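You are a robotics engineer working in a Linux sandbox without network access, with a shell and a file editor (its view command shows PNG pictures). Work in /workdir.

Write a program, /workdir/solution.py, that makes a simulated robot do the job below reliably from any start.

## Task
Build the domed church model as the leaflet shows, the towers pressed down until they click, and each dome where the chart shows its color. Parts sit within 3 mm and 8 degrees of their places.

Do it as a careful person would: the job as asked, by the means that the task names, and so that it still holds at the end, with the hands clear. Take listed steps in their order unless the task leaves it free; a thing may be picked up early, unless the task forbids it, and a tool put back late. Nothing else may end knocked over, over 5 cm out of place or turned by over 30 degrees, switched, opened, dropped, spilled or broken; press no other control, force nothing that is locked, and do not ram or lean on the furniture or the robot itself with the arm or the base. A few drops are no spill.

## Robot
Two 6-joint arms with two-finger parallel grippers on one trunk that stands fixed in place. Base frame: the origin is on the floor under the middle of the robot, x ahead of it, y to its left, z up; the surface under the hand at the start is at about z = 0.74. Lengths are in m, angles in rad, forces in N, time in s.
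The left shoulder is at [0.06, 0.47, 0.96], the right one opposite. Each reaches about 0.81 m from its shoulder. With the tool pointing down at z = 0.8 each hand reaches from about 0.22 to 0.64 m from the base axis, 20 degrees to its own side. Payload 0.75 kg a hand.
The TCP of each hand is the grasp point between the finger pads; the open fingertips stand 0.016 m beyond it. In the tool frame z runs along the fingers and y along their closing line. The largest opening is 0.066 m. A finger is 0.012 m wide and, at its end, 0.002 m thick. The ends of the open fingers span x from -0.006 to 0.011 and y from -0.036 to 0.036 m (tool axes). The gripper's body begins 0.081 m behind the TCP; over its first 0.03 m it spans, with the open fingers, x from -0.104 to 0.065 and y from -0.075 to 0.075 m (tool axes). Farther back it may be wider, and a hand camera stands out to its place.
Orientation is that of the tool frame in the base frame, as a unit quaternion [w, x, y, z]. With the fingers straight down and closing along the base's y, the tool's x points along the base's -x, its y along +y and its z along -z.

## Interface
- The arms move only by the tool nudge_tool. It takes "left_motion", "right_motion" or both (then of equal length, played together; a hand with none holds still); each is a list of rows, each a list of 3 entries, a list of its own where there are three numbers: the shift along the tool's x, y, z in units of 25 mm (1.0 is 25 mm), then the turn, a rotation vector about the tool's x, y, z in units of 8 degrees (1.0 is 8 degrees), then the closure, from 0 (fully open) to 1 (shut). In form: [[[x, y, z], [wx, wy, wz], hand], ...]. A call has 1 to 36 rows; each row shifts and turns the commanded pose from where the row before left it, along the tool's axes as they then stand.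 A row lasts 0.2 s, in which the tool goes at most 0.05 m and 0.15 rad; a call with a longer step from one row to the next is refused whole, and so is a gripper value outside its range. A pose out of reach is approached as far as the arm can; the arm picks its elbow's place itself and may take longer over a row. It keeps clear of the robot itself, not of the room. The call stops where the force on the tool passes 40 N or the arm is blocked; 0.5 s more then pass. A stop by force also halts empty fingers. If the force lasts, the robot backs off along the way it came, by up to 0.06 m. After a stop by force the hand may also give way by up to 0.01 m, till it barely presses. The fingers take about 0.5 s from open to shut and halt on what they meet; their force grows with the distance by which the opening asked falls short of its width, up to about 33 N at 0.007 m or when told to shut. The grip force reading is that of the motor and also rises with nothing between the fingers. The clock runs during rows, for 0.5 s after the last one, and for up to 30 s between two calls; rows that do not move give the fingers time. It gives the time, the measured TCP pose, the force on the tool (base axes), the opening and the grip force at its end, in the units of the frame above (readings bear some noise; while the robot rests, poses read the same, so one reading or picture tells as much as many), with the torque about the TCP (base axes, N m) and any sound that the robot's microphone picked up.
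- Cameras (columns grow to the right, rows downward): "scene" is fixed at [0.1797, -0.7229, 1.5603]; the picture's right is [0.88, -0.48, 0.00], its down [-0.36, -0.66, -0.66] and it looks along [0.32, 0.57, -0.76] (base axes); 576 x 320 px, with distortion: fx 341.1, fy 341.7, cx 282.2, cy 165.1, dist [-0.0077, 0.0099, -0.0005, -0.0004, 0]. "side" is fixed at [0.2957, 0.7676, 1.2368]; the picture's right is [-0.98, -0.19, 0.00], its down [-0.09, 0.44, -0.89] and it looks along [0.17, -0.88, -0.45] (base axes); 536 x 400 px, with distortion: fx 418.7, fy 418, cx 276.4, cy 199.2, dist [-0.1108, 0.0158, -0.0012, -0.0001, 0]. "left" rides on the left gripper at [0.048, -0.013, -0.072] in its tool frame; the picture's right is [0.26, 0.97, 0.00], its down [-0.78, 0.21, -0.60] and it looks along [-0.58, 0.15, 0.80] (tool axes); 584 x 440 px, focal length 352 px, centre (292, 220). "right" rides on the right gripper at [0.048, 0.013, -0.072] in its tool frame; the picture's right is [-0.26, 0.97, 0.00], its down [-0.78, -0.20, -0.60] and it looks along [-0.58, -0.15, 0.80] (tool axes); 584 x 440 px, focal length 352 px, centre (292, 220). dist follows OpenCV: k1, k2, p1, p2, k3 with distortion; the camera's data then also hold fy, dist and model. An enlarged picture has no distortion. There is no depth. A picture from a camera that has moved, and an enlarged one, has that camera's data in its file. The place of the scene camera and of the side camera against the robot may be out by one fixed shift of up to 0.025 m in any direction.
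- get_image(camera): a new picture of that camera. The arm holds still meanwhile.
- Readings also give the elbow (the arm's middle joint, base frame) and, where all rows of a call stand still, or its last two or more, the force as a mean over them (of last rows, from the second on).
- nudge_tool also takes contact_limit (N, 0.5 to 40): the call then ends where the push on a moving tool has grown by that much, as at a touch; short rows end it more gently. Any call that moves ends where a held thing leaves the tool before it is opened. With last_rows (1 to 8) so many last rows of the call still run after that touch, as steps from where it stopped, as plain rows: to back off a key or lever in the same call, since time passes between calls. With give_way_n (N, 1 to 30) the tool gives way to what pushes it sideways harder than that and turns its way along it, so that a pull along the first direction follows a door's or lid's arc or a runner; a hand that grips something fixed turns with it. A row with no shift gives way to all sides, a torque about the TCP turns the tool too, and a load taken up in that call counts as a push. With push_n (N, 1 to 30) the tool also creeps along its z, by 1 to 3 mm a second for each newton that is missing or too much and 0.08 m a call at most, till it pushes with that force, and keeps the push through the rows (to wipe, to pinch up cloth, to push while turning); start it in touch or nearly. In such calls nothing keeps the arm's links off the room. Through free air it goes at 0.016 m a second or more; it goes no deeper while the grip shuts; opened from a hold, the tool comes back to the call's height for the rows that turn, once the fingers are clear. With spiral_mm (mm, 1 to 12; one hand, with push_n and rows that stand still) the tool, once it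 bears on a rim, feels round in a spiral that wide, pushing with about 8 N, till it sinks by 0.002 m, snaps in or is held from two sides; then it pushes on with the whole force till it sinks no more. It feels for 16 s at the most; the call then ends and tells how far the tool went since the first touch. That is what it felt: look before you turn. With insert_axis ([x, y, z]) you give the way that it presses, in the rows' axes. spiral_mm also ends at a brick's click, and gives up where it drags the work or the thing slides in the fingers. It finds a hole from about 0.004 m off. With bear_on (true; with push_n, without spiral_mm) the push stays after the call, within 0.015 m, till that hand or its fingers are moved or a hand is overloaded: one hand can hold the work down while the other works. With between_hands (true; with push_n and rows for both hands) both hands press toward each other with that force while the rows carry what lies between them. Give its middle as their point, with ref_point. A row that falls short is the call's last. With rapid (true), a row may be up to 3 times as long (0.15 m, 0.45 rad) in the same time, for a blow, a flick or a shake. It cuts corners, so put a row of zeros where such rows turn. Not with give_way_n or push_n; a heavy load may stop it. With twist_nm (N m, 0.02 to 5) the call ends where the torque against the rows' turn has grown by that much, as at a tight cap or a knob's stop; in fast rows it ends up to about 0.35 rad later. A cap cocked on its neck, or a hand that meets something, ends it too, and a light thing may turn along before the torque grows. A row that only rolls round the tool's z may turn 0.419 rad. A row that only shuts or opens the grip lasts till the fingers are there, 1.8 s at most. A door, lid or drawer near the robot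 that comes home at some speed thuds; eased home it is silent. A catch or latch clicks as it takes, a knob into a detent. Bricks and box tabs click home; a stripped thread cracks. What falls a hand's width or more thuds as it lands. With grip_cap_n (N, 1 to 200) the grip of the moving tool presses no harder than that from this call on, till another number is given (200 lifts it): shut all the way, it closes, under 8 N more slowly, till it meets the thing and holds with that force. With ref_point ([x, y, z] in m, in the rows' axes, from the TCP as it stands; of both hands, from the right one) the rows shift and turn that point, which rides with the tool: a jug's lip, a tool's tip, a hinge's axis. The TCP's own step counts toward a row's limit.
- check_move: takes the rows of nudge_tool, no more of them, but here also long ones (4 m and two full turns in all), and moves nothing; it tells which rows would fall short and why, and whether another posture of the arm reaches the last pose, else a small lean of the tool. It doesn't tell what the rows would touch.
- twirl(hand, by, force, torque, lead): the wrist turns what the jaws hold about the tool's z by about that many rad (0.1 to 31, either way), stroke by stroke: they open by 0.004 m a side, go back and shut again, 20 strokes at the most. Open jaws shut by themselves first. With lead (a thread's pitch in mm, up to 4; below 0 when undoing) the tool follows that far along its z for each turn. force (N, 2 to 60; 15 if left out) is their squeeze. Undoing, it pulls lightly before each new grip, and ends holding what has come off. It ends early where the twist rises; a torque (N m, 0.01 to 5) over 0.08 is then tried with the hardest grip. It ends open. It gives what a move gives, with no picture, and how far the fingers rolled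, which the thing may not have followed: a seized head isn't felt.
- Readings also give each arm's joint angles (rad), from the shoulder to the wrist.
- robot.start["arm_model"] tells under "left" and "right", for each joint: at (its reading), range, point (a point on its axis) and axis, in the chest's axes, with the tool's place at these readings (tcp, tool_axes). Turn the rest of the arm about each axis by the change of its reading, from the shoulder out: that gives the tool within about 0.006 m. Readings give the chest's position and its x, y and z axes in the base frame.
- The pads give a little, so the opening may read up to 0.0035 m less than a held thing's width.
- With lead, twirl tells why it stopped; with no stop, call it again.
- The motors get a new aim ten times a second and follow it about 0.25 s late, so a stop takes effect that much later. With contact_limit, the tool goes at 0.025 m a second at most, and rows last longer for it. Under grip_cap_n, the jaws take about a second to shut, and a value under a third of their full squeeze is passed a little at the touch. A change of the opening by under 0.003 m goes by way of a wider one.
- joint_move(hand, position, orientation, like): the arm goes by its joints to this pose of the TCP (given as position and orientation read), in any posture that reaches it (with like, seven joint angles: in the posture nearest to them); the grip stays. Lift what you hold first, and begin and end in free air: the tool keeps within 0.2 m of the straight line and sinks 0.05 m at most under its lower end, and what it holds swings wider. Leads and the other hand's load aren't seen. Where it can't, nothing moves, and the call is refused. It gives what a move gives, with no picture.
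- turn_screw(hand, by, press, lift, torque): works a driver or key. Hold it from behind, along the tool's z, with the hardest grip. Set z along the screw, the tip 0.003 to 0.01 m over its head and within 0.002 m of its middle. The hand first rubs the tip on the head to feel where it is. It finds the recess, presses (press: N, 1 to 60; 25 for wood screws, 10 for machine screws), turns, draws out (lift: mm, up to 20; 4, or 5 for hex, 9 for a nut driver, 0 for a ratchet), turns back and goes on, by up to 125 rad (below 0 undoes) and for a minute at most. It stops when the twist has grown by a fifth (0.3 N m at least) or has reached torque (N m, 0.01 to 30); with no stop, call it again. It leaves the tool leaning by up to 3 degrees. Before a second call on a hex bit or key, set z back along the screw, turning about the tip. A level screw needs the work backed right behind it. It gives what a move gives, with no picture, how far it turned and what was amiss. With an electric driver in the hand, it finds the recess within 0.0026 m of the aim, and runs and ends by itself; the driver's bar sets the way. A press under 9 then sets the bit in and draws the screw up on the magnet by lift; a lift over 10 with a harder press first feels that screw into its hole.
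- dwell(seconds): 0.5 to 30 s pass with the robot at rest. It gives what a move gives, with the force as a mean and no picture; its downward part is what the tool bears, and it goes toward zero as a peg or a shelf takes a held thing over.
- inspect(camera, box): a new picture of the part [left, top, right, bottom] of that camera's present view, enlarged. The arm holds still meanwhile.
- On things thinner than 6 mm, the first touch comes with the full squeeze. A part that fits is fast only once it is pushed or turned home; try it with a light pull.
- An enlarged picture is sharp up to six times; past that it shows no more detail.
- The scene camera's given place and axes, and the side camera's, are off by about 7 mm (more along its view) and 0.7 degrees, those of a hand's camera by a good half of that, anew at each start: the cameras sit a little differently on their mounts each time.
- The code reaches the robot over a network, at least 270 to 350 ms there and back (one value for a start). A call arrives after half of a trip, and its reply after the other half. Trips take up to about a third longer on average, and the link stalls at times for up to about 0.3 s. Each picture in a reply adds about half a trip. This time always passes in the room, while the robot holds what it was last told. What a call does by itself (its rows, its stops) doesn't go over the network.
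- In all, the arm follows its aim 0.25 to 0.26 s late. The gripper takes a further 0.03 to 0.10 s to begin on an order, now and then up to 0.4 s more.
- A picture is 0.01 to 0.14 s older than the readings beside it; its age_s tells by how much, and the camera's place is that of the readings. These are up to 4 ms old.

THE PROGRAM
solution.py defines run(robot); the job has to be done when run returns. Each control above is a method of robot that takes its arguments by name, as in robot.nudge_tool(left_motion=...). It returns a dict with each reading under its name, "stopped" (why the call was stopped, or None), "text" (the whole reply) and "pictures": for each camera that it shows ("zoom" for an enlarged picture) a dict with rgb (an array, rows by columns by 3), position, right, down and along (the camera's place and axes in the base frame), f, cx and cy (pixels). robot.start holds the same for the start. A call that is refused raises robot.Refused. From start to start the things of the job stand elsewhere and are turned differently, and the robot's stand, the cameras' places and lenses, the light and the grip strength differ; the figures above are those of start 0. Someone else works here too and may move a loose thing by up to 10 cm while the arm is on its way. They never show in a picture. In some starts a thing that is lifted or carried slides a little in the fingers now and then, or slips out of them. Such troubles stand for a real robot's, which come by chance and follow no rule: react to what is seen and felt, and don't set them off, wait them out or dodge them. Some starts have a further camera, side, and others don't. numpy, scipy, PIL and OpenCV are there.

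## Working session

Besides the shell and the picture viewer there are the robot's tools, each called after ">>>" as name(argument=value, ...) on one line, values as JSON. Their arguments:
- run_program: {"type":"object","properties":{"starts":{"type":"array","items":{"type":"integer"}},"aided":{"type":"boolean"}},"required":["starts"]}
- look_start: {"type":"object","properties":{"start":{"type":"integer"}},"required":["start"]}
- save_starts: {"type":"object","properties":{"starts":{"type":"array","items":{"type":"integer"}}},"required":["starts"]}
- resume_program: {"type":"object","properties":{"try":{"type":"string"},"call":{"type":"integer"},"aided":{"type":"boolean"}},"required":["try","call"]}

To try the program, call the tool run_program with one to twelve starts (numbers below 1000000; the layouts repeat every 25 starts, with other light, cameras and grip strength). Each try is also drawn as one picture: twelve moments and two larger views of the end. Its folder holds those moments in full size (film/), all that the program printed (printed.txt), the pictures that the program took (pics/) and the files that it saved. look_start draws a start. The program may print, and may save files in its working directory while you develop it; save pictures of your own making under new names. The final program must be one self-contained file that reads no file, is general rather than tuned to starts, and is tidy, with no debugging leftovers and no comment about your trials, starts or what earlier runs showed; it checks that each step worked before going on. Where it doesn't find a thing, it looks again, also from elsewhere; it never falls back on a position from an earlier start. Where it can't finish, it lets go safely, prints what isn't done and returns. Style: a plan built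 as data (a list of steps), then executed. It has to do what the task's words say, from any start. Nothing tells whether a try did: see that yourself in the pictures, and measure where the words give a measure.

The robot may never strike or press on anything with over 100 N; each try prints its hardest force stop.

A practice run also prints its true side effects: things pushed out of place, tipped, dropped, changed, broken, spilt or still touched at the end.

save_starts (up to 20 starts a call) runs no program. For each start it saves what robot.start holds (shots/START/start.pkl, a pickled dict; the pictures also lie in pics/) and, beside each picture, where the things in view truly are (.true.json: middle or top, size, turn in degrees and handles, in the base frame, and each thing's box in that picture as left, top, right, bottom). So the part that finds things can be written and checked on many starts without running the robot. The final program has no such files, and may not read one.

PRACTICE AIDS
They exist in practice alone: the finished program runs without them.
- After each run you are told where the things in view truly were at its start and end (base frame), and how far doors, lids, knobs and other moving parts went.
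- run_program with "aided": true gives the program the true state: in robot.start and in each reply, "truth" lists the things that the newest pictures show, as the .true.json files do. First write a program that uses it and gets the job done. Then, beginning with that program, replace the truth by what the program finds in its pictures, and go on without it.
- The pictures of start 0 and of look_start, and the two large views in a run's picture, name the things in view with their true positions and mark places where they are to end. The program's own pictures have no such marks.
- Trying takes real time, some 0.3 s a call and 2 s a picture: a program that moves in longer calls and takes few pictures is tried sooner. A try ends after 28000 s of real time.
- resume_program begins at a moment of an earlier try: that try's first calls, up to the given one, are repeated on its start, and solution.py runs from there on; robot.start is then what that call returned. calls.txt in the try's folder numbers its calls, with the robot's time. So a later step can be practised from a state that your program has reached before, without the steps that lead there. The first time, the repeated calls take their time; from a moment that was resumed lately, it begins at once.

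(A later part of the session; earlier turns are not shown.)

View /workdir/pics/m.png

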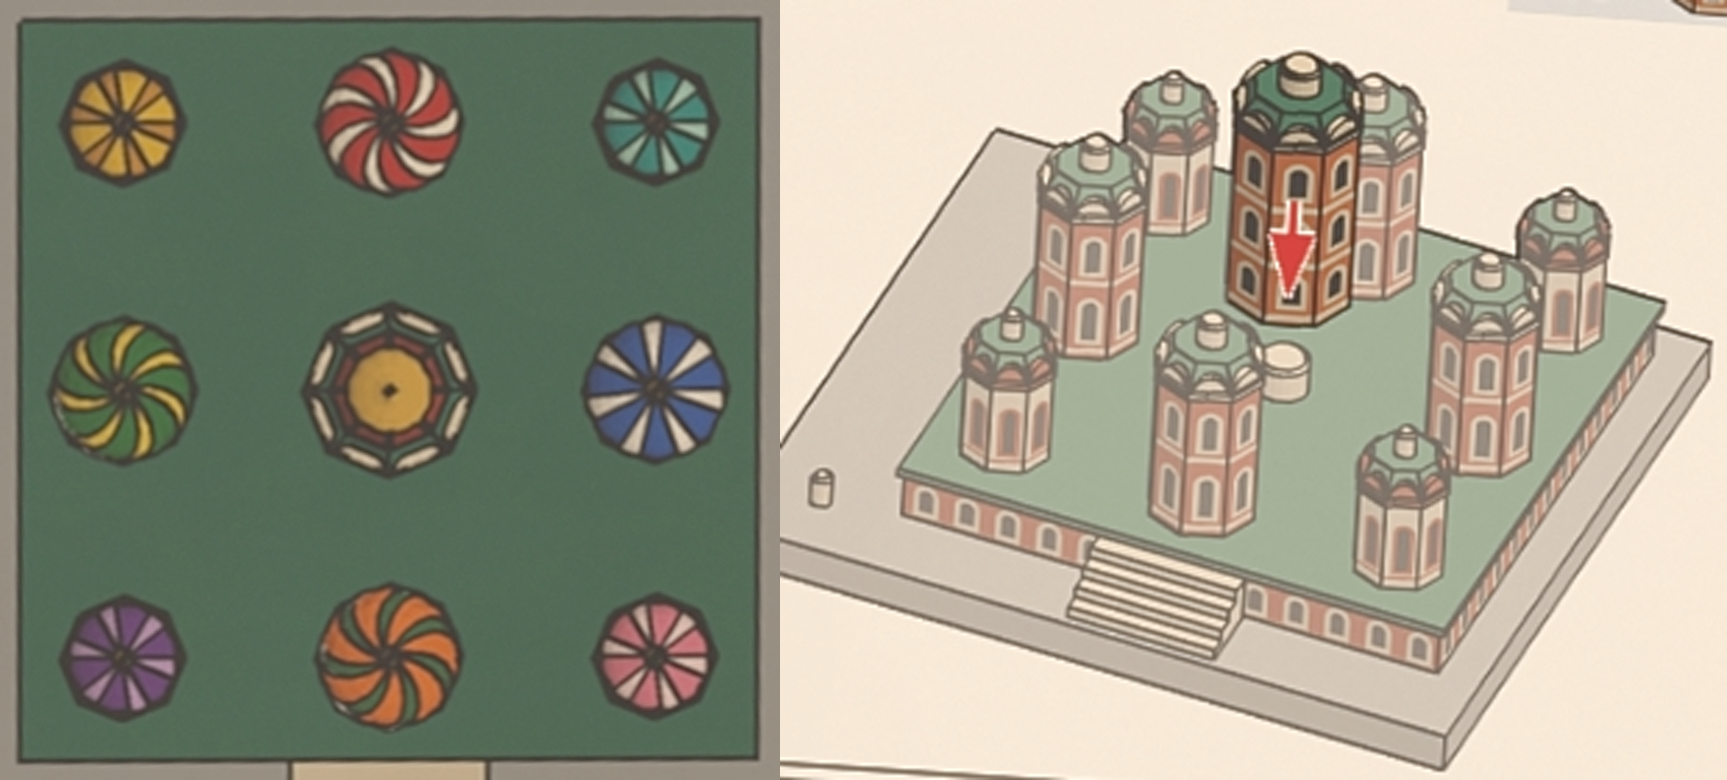

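```bash
cd /workdir && ls && ls src dev runs && wc -l src/* dev/*.py && cat src/00_head.py src/10_solids.py
```

```text
dev
pics
runs
shots
solution.py
src
start0
dev:
base0.py
base_p.pkl
cal_009_start0.pkl
cal_009_start5.pkl
cals.pkl
finger_p.pkl
lib.py
mont.py
partobs.py
plot.py
shapes.py

runs:
003_start0
004_start0
005_start0
006_start15
007_start0
008_start0
009_start0
009_start5
010_start0

src:
00_head.py
10_solids.py
30_vision.py
40_kinematics.py
   88 src/00_head.py
   93 src/10_solids.py
  198 src/30_vision.py
  152 src/40_kinematics.py
   67 dev/base0.py
   76 dev/lib.py
   15 dev/mont.py
   30 dev/partobs.py
   17 dev/plot.py
   68 dev/shapes.py
  804 total
"""Builds the domed church model with two arms, guided by the hand cameras.

The parts are found and measured by drawing their known shapes into the camera's
view and moving the drawing until its edges lie on those of the picture.
"""
import itertools
from collections import namedtuple

import cv2
import numpy as np
from scipy.linalg import block_diag
from scipy.spatial import ConvexHull
from scipy.spatial.transform import Rotation

cv2.setNumThreads(1)

MM = 0.001
DEG = np.pi / 180
UP = np.array([0.0, 0.0, 1.0])
TABLE_Z = 0.74


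# ---------------------------------------------------------------------------
# Poses (4 x 4 matrices)
# ---------------------------------------------------------------------------

def rot(vector):
    return cv2.Rodrigues(np.array(vector, float))[0]


def rot_vector(matrix):
    return Rotation.from_matrix(matrix[:3, :3]).as_rotvec()


def pose(position=(0, 0, 0), rotation=None):
    result = np.eye(4)
    result[:3, 3] = position
    if rotation is not None:
        result[:3, :3] = rotation
    return result


def upright(position, yaw=0.0):
    return pose(position, rot(UP * yaw))


def inverse(frame):
    return pose(-frame[:3, :3].T @ frame[:3, 3], frame[:3, :3].T)


def carry(frame, points):
    return np.asarray(points) @ frame[:3, :3].T + frame[:3, 3]


def shifted(frame, offset):
    return pose(frame[:3, 3] + offset, frame[:3, :3])


def nudged(frame, twist):
    """The frame shifted by twist[:3] and turned about its origin by twist[3:]."""
    return pose(frame[:3, 3] + twist[:3], rot(twist[3:]) @ frame[:3, :3])


def twist_between(start, end):
    return np.r_[end[:3, 3] - start[:3, 3], rot_vector(end[:3, :3] @ start[:3, :3].T)]


def yaw_of(frame):
    return np.arctan2(frame[1, 0], frame[0, 0])


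def tilt_of(frame):
    return np.arccos(np.clip(frame[2, 2], -1, 1))


def wrap(angle, period=2 * np.pi):
    return (angle + period / 2) % period - period / 2


def unit(vector):
    return vector / max(np.linalg.norm(vector), 1e-12)


def spread(shift, turn):
    """Covariance of a twist from the standard deviations of its shift and turn."""
    return np.diag(np.r_[np.broadcast_to(shift, 3), np.broadcast_to(turn, 3)] ** 2.0)


# ---------------------------------------------------------------------------
# Solids that can be drawn by casting rays (sizes in mm)
# ---------------------------------------------------------------------------

class Block:
    """A convex solid: the hull of its corners."""

    def __init__(self, corners, paint):
        self.corners = np.array(corners, float)
        self.paint = paint
        planes = np.unique(ConvexHull(self.corners).equations.round(5), axis=0)
        self.normals, self.offsets = planes[:, :3].astype(np.float32), planes[:, 3]

    def hit(self, origin, rays):
        slope = self.normals @ rays.T.astype(np.float32)
        slope[slope == 0] = 1e-9
        reach = -(self.normals @ origin + self.offsets).astype(np.float32)[:, None] / slope
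        entering = np.where(slope < 0, reach, -np.inf)
        depth = entering.max(0)
        met = np.flatnonzero((depth > 0) & (depth < np.where(slope > 0, reach, np.inf).min(0)))
        return met, depth[met], self.normals[entering[:, met].argmax(0)]


class Turned:
    """A solid turned about an upright axis, from its outline of (z, radius) points."""

    def __init__(self, outline, paint, at=(0, 0)):
        z, radius = np.array(outline, float).T
        z, radius = np.r_[z[0] - 0.02, z, z[-1] + 0.02], np.r_[0, radius, 0]
        self.low, self.high = z[:-1, None], z[1:, None]
        self.slope = (np.diff(radius) / np.diff(z))[:, None]
        self.waist = radius[:-1, None] - self.slope * self.low
        self.at, self.paint = np.r_[at, 0.0], paint
        self.corners = self.at + np.vstack([ring(radius.max(), z[0]), ring(radius.max(), z[-1])])

    def hit(self, origin, rays):
        x, y, z = origin - self.at
        level = rays[:, 0] ** 2 + rays[:, 1] ** 2
        radius, growth = self.waist + self.slope * z, self.slope * rays[:, 2]
        a = level - growth ** 2
        b = x * rays[:, 0] + y * rays[:, 1] - radius * growth
        square = b * b - a * (x * x + y * y - radius ** 2)
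        reach = (-b - np.sqrt(np.abs(square))) / np.where(a == 0, 1e-12, a)
        height = z + reach * rays[:, 2]
        reach[(square < 0) | (height < self.low) | (height > self.high) | (reach < 0)] = np.inf
        depth = reach.min(0)
        met = np.flatnonzero(np.isfinite(depth))
        outward = np.array([x, y]) + depth[met, None] * rays[met, :2]
        outward /= np.linalg.norm(outward, axis=1, keepdims=True) + 1e-9
        normals = np.c_[outward, -self.slope[reach[:, met].argmin(0), 0]]
        return met, depth[met], normals / np.linalg.norm(normals, axis=1, keepdims=True)


def ring(apothem, z):
    """The corners of an octagon whose flats face along the axes."""
    angle = (np.arange(8) + 0.5) * np.pi / 4
    radius = apothem / np.cos(np.pi / 8)
    return np.c_[radius * np.cos(angle), radius * np.sin(angle), np.full(8, z)]


def octagon(levels, paint):
    return Block(np.vstack([ring(apothem, z) for z, apothem in levels]), paint)


def box(xs, ys, zs, paint):
    return Block(list(itertools.product(xs, ys, zs)), paint)


def peg(radius, foot, top, at=(0, 0)):
    return Turned([(foot, radius), (top - 0.9, radius), (top, radius - 0.8)], CREAM, at)


def across_flat(points):
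    """How far points lie sideways from the middle of their eighth of the circle."""
    angle = wrap(np.arctan2(points[:, 1], points[:, 0]), np.pi / 4)
    return np.hypot(points[:, 0], points[:, 1]) * np.sin(angle)


def wall(ground, trim, half_width, frame, windows, bands=(), across=across_flat):
    """A paint with framed, arched windows (sill, top) and bands (foot, top) of trim."""
    def paint(points):
        side, z = np.abs(across(points)), points[:, 2]
        colour = np.tile(ground, (len(points), 1))
        for foot, top in bands:
            colour[(z > foot) & (z < top)] = trim
        for sill, top in windows:
            outside = np.hypot(side, np.maximum(z - top + half_width, 0)) - half_width
            colour[(outside < frame) & (z > sill - frame * 0.6)] = trim
            colour[(outside < 0) & (z > sill)] = DARK
        return colour
    return paint
```

```bash
cd /workdir && cat src/30_vision.py src/40_kinematics.py
```

```text
# ---------------------------------------------------------------------------
# Drawing things into a camera's view, and fitting them to its picture
# ---------------------------------------------------------------------------

Drawing = namedtuple("Drawing", "colour owner depth")
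Edges = namedtuple("Edges", "points normals profiles owner")
Fit = namedtuple("Fit", "frame covariance score seen")

CHANNELS = np.array([[0.22, 0.26, 0.12], [0.7, -0.7, 0], [0.3, 0.3, -0.6]], np.float32)
PROFILE = 3


class Lens:
    """A pinhole camera; pixel centres have whole coordinates."""

    def __init__(self, f, cx, cy, width, height):
        self.f, self.centre, self.size = f, np.array([cx, cy]), np.array([width, height])

    def project(self, points):
        points = np.asarray(points)
        return points[..., :2] / np.maximum(points[..., 2:], 1e-4) * self.f + self.centre

    def rays(self, pixels):
        flat = (np.asarray(pixels, float) - self.centre) / self.f
        return np.concatenate([flat, np.ones(flat.shape[:-1] + (1,))], -1)

    def window(self, points, margin=0):
        """The part of the picture (low and high corner) that holds these points."""
        if points[:, 2].max() < 0.01:
            return np.zeros(2, int), np.zeros(2, int)
        pixels = self.project(points)
        low = np.clip(np.floor(pixels.min(0)) - margin, 0, self.size)
        high = np.clip(np.ceil(pixels.max(0)) + 1 + margin, 0, self.size)
        return low.astype(int), high.astype(int)

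    def cropped(self, low, high):
        return Lens(self.f, *(self.centre - low), *(high - low))

    def reduced(self, factor):
        return Lens(self.f / factor, *((self.centre + 0.5) / factor - 0.5), *(self.size // factor))


def draw(lens, things, up):
    """Draws (solids, frame) pairs, placed in the camera's axes, in front of the table."""
    width, height = lens.size
    colour = np.ones((height, width, 3), np.float32)
    owner = np.full((height, width), -1)
    depth = np.full((height, width), np.inf)
    all_rays = lens.rays(np.stack(np.meshgrid(np.arange(width), np.arange(height)), -1))
    for index, (solids, frame) in enumerate(things):
        origin, light = inverse(frame)[:3, 3] / MM, up @ frame[:3, :3]
        for solid in solids:
            low, high = lens.window(carry(frame, solid.corners * MM))
            if (high <= low).any():
                continue
            rays = all_rays[low[1]:high[1], low[0]:high[0]].reshape(-1, 3) @ frame[:3, :3]
            met, reach, normals = solid.hit(origin, rays)
            rows, columns = np.divmod(met, high[0] - low[0])
            nearer = reach * MM < depth[rows + low[1], columns + low[0]]
            pixels = rows[nearer] + low[1], columns[nearer] + low[0]
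            paint = solid.paint
            if callable(paint):
                paint = paint(origin + reach[nearer, None] * rays[met[nearer]])
            colour[pixels] = paint * (0.7 + 0.3 * normals[nearer] @ light)[:, None]
            owner[pixels], depth[pixels] = index, reach[nearer] * MM
    return Drawing(colour, owner, depth)


def features(colour, blur):
    return cv2.GaussianBlur(colour, (0, 0), blur) @ CHANNELS.T


def profiles(image, pixels, normals, reach):
    """The image's slope along lines across edges, `reach` pixels to either side."""
    steps = np.arange(-reach - 1, reach + 2)[None, :, None]
    where = (pixels[:, None] + steps * normals[:, None]).astype(np.float32)
    values = cv2.remap(image, where, None, cv2.INTER_LINEAR, borderMode=cv2.BORDER_REPLICATE)
    return values[:, 2:] - values[:, :-2]


def find_edges(lens, drawing, wanted, most=900):
    """Points on the drawn edges that belong to the wanted things."""
    image = features(drawing.colour, 1.0)
    dx, dy = (cv2.Scharr(image, -1, *order) / 32 for order in ((1, 0), (0, 1)))
    xx, xy, yy = (cv2.GaussianBlur((a * b).sum(2), (0, 0), 0.8)
                  for a, b in ((dx, dx), (dx, dy), (dy, dy)))
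    strength = np.sqrt((dx * dx + dy * dy).sum(2))
    straight = np.hypot(xx - yy, 2 * xy) > 0.7 * (xx + yy)
    rows, columns = np.nonzero((strength > 0.022) & straight)
    angle = 0.5 * np.arctan2(2 * xy[rows, columns], (xx - yy)[rows, columns])
    normals, pixels = np.c_[np.cos(angle), np.sin(angle)], np.c_[columns, rows]
    keep = ((pixels >= 3) & (pixels < lens.size - 3)).all(1)
    normals, pixels = normals[keep], pixels[keep]

    def beside(values, step):
        x, y = np.rint(pixels + step * normals).astype(int).T
        return values[y, x]

    depths = np.array([beside(drawing.depth, step) for step in (0, -1.4, 1.4)])
    owners = np.array([beside(drawing.owner, step) for step in (0, -1.4, 1.4)])
    front = np.where(depths[0] < depths.min(0) * 1.03, 0, depths.argmin(0)), np.arange(len(pixels))
    ridge = beside(strength, 0) >= np.maximum(beside(strength, -1), beside(strength, 1))
    keep = np.flatnonzero(ridge & np.isin(owners[front], wanted))
    if len(keep) > most:
        keep = np.random.default_rng(0).choice(keep, most, replace=False)
    if len(keep) < 8:
        return None
    points = lens.rays(pixels[keep]) * depths[front][keep, None]
    shapes = profiles(image, pixels[keep], normals[keep], PROFILE)
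    return Edges(points, normals[keep], shapes, owners[front][keep])


def match_edges(lens, image, edges, reach):
    """For each edge, the three likeliest shifts across it, with their likeness."""
    pixels = lens.project(edges.points)
    seen = profiles(image, pixels, edges.normals, PROFILE + reach + 1)
    seen = np.lib.stride_tricks.sliding_window_view(seen, 2 * PROFILE + 1, axis=1)
    product = np.einsum("nkcs,nsc->nk", seen, edges.profiles)
    own, other = (edges.profiles ** 2).sum((1, 2))[:, None], (seen ** 2).sum((2, 3))
    likeness = product / np.sqrt(own * (other + 0.08 * own))
    before, middle, after = likeness[:, :-2], likeness[:, 1:-1], likeness[:, 2:]
    peaks = np.where((middle >= before) & (middle > after), middle, 0)
    best = np.argsort(-peaks, axis=1)[:, :3]
    before, middle, after = (np.take_along_axis(product[:, k:], best, 1) for k in range(3))
    fraction = np.clip(0.5 * (after - before) / np.maximum(2 * middle - before - after, 1e-6), -1, 1)
    return best - reach + fraction, np.take_along_axis(peaks, best, 1)


def edge_jacobian(lens, edges, pivot):
    """How far each edge moves across itself under a twist about the pivot."""
    points, normals = edges.points, edges.normals
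    pull = np.c_[normals, -(normals * points[:, :2]).sum(1) / points[:, 2]] * lens.f / points[:, 2:]
    return np.c_[pull, np.cross(points - pivot, pull)]


def settle_edges(jacobian, shifts, likeness, noise, information, expected, reach):
    """The twist that lays most edges on a match, by ever narrower weighting."""
    twist, trust = np.zeros(len(expected)), np.clip((likeness - 0.45) / 0.45, 0, 1) ** 2
    for width in np.r_[np.geomspace(reach * 0.7, 0.9, 7), 0.9, 0.9]:
        closeness = trust * np.exp(-0.5 * ((shifts - (jacobian @ twist)[:, None]) / width) ** 2)
        share = closeness / (closeness.sum(1, keepdims=True) + 0.3)
        weight = jacobian.T / noise ** 2
        total = (weight * share.sum(1)) @ jacobian + information
        twist = np.linalg.solve(total, weight @ (share * shifts).sum(1) + information @ expected)
    return twist, total, closeness.max(1)


class View:
    """A picture, coloured so that the table is white, with the camera's supposed pose."""

    def __init__(self, colour, lens, frame, foreground=()):
        self.colour, self.lens, self.frame = colour, lens, frame
        self.foreground = list(foreground)
        self.levels = {}

    def level(self, factor):
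        if factor not in self.levels:
            lens = self.lens.reduced(factor)
            width, height = lens.size * factor
            small = cv2.resize(self.colour[:height, :width], tuple(lens.size),
                               interpolation=cv2.INTER_AREA)
            self.levels[factor] = lens, features(small, 0.8)
        return self.levels[factor]

    def sketch(self, factor, movers, others, margin):
        """Draws the things (in the camera's axes) around the movers; gives lens, corner, drawing."""
        lens = self.level(factor)[0]
        corners = np.vstack([carry(frame, solid.corners * MM)
                             for solids, frame in movers for solid in solids])
        low, high = lens.window(corners, margin)
        if (high - low < 2 * margin).any():
            return None
        lens = lens.cropped(low, high)
        return lens, low, draw(lens, movers + others + self.foreground, self.frame[2, :3])

    def fit(self, group, frame, covariance, others=(), levels=(4, 2, 1), reach=6, start=None):
        """Fits the pose of a rigid group of things; all is in the camera's axes."""
        prior, information = frame, np.linalg.inv(covariance)
        frame = prior if start is None else start
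        result = Fit(frame, covariance, 0.0, 0)
        for factor in levels:
            movers = [(solids, frame @ place) for solids, place in group]
            sketch = self.sketch(factor, movers, list(others), 8)
            edges = sketch and find_edges(sketch[0], sketch[2], range(len(group)))
            if not edges:
                continue
            lens, image = self.level(factor)
            shifts, likeness = match_edges(lens, image, edges, reach)
            noise = np.hypot(0.4, 0.2 * MM * lens.f / edges.points[:, 2])
            twist, total, matched = settle_edges(
                edge_jacobian(lens, edges, frame[:3, 3]), shifts, likeness,
                noise * np.sqrt(max(1, len(noise) / 60)), information,
                twist_between(frame, prior), reach)
            frame = nudged(frame, twist)
            result = Fit(frame, np.linalg.inv(total), matched.mean(), len(matched))
        return result


# ---------------------------------------------------------------------------
# The arms' geometry, and what the pictures tell about their hidden errors
# ---------------------------------------------------------------------------

HANDS = ("left", "right")
SIDE = {"left": 1, "right": -1}
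SHOULDER = {hand: np.array([0.06, 0.47 * SIDE[hand], 0.96]) for hand in HANDS}
UPPER_ARM = np.array([0.05955, 0.0, 0.3])
FOREARM, WRIST_TO_TCP = 0.3, 0.1997
JOINT_AXES = np.array([[0, 0, 1], [0, 1, 0], [0, 1, 0], [0, 0, 1], [0, 1, 0], [0, 0, 1]], float)
JOINT_LOW = np.array([-3.0, -1.7, 0.42, -2.9, 0.12, -2.95])
JOINT_HIGH = np.array([3.0, 1.16, 2.85, 2.9, 2.1, 2.95])
FINGERS_DOWN = np.diag([-1.0, 1.0, -1.0])


def forward(hand, joints):
    """The tool's pose, and each joint's axis and a point on it."""
    rotation, point, axes, points = np.eye(3), SHOULDER[hand], [], []
    links = (None, UPPER_ARM, UP * FOREARM, None, None, UP * WRIST_TO_TCP)
    for axis, angle, link in zip(JOINT_AXES, joints, links):
        axes.append(rotation @ axis)
        points.append(point)
        rotation = rotation @ rot(axis * angle)
        if link is not None:
            point = point + rotation @ link
    return pose(point, rotation), np.array(axes), np.array(points)


def joints_for(hand, tool):
    """The joint angles (elbow up) that give this tool pose, or None beyond the arm's length."""
    wrist = tool[:3, 3] - tool[:3, 2] * WRIST_TO_TCP - SHOULDER[hand]
    upper, crook = np.linalg.norm(UPPER_ARM), np.arctan2(UPPER_ARM[0], UPPER_ARM[2])
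    cosine = (wrist @ wrist - upper ** 2 - FOREARM ** 2) / (2 * upper * FOREARM)
    if abs(cosine) > 1:
        return None
    bend, waist = np.arccos(cosine), np.arctan2(wrist[1], wrist[0])
    rise = (np.arctan2(np.hypot(*wrist[:2]), wrist[2])
            - np.arctan2(FOREARM * np.sin(bend), upper + FOREARM * cosine))
    rest = (rot(UP * waist) @ rot([0, rise + bend, 0])).T @ tool[:3, :3]
    return np.array([waist, rise - crook, bend + crook, np.arctan2(rest[1, 2], rest[0, 2]),
                     np.arccos(np.clip(rest[2, 2], -1, 1)), np.arctan2(rest[2, 1], -rest[2, 0])])


def reachable(hand, tool):
    joints = joints_for(hand, tool)
    return joints is not None and (joints > JOINT_LOW).all() and (joints < JOINT_HIGH).all()


def read_joints(reply, hand):
    signs = np.array([-SIDE[hand], 1, 1, -SIDE[hand], 1, -SIDE[hand]])
    return np.delete(reply[hand + "_joint angles"], 2) * signs


def read_tool(reply, hand):
    w, x, y, z = reply[hand + "_orientation"]
    return pose(reply[hand + "_position"], Rotation.from_quat([x, y, z, w]).as_matrix())


def read_camera(picture):
    axes = np.array([picture["right"], picture["down"], picture["along"]]).T
    return pose(picture["position"], Rotation.from_matrix(axes).as_matrix())


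def lever(offset):
    """Takes a twist about one point to the same twist about a point `offset` away."""
    result = np.eye(6)
    result[:3, 3:] = np.cross(offset, np.eye(3))
    return result


def turned_axes(rotation):
    return np.kron(np.eye(2), rotation)


Sighting = namedtuple("Sighting", "hand joints tool fit stand")


class Calibration:
    """Each arm's joint offsets, camera mount and footing, fitted to sightings of things.

    The things stand upright on the table; their poses (stands) are fitted along.
    """

    def __init__(self, start):
        self.given_mount = {hand: inverse(read_tool(start, hand)) @ read_camera(start["pictures"][hand])
                            for hand in HANDS}
        self.mount = dict(self.given_mount)
        self.mount_prior = {hand: (self.mount[hand], spread(5 * MM, 0.5 * DEG)) for hand in HANDS}
        self.offsets = {hand: np.zeros(6) for hand in HANDS}
        self.footing = {hand: pose(SHOULDER[hand]) for hand in HANDS}
        self.sightings, self.stands = [], []
        self.covariance = None

    def root(self, hand):
        return self.footing[hand] @ pose(-SHOULDER[hand])

    def true_tool(self, hand, joints, tool):
        bent = forward(hand, joints + self.offsets[hand])[0]
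        return self.root(hand) @ bent @ inverse(forward(hand, joints)[0]) @ tool

    def joints_for(self, hand, tool):
        """The joint readings at which the tool truly has this pose, or None."""
        joints = joints_for(hand, inverse(self.root(hand)) @ tool)
        return None if joints is None else joints - self.offsets[hand]

    def linearised(self, sighting):
        """A sighting's misfit, and how the unknowns change it."""
        hand, stand = sighting.hand, self.stands[sighting.stand]
        tool = self.true_tool(hand, sighting.joints, sighting.tool)
        camera, spot = tool @ self.mount[hand], stand[:3, 3]
        _, axes, points = forward(hand, sighting.joints + self.offsets[hand])
        rows = np.zeros((6, 6 + len(self.stands), 6))
        first = 3 * HANDS.index(hand)
        rows[:, first] = -np.c_[np.cross(axes, spot - points), axes].T
        rows[:, first + 1] = -lever(spot - camera[:3, 3]) @ turned_axes(tool[:3, :3])
        rows[:, first + 2] = -lever(spot - SHOULDER[hand])
        rows[:, 6 + sighting.stand] = np.eye(6)
        misfit = twist_between(inverse(camera) @ stand, sighting.fit.frame)
        return misfit, turned_axes(camera[:3, :3].T) @ rows.reshape(6, -1)

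    def priors(self):
        """(covariance, pull) for each block of six unknowns."""
        for hand in HANDS:
            mount, covariance = self.mount_prior[hand]
            yield np.diag([0.025, 0.012, 0.012, 0.04, 0.04, 0.03]) ** 2, -self.offsets[hand]
            yield covariance, twist_between(self.mount[hand], mount)
            yield (spread(2 * MM, [0.004, 0.004, 0.0001]),
                   twist_between(self.footing[hand], pose(SHOULDER[hand])))
        for stand in self.stands:
            level = upright(np.r_[stand[:2, 3], TABLE_Z], yaw_of(stand))
            yield spread([1, 1, 0.2 * MM], [0.0005, 0.0005, 1]), twist_between(stand, level)

    def solve(self, rounds=3):
        for _ in range(rounds):
            blocks = [(np.linalg.inv(covariance), pull) for covariance, pull in self.priors()]
            total = block_diag(*[information for information, _ in blocks])
            pull = np.concatenate([information @ pull for information, pull in blocks])
            for sighting in self.sightings:
                misfit, rows = self.linearised(sighting)
                weight = np.linalg.inv(sighting.fit.covariance + spread(0.3 * MM, 0.08 * DEG))
                weight /= np.sqrt(1 + misfit @ weight @ misfit / 12)
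                total += rows.T @ weight @ rows
                pull += rows.T @ weight @ misfit
            self.covariance = np.linalg.inv(total)
            steps = (self.covariance @ pull).reshape(-1, 6)
            for hand, (offsets, mount, footing) in zip(HANDS, steps[:6].reshape(2, 3, 6)):
                self.offsets[hand] = self.offsets[hand] + offsets
                self.mount[hand] = nudged(self.mount[hand], mount)
                self.footing[hand] = nudged(self.footing[hand], footing)
            self.stands = [nudged(stand, step) for stand, step in zip(self.stands, steps[6:])]
```

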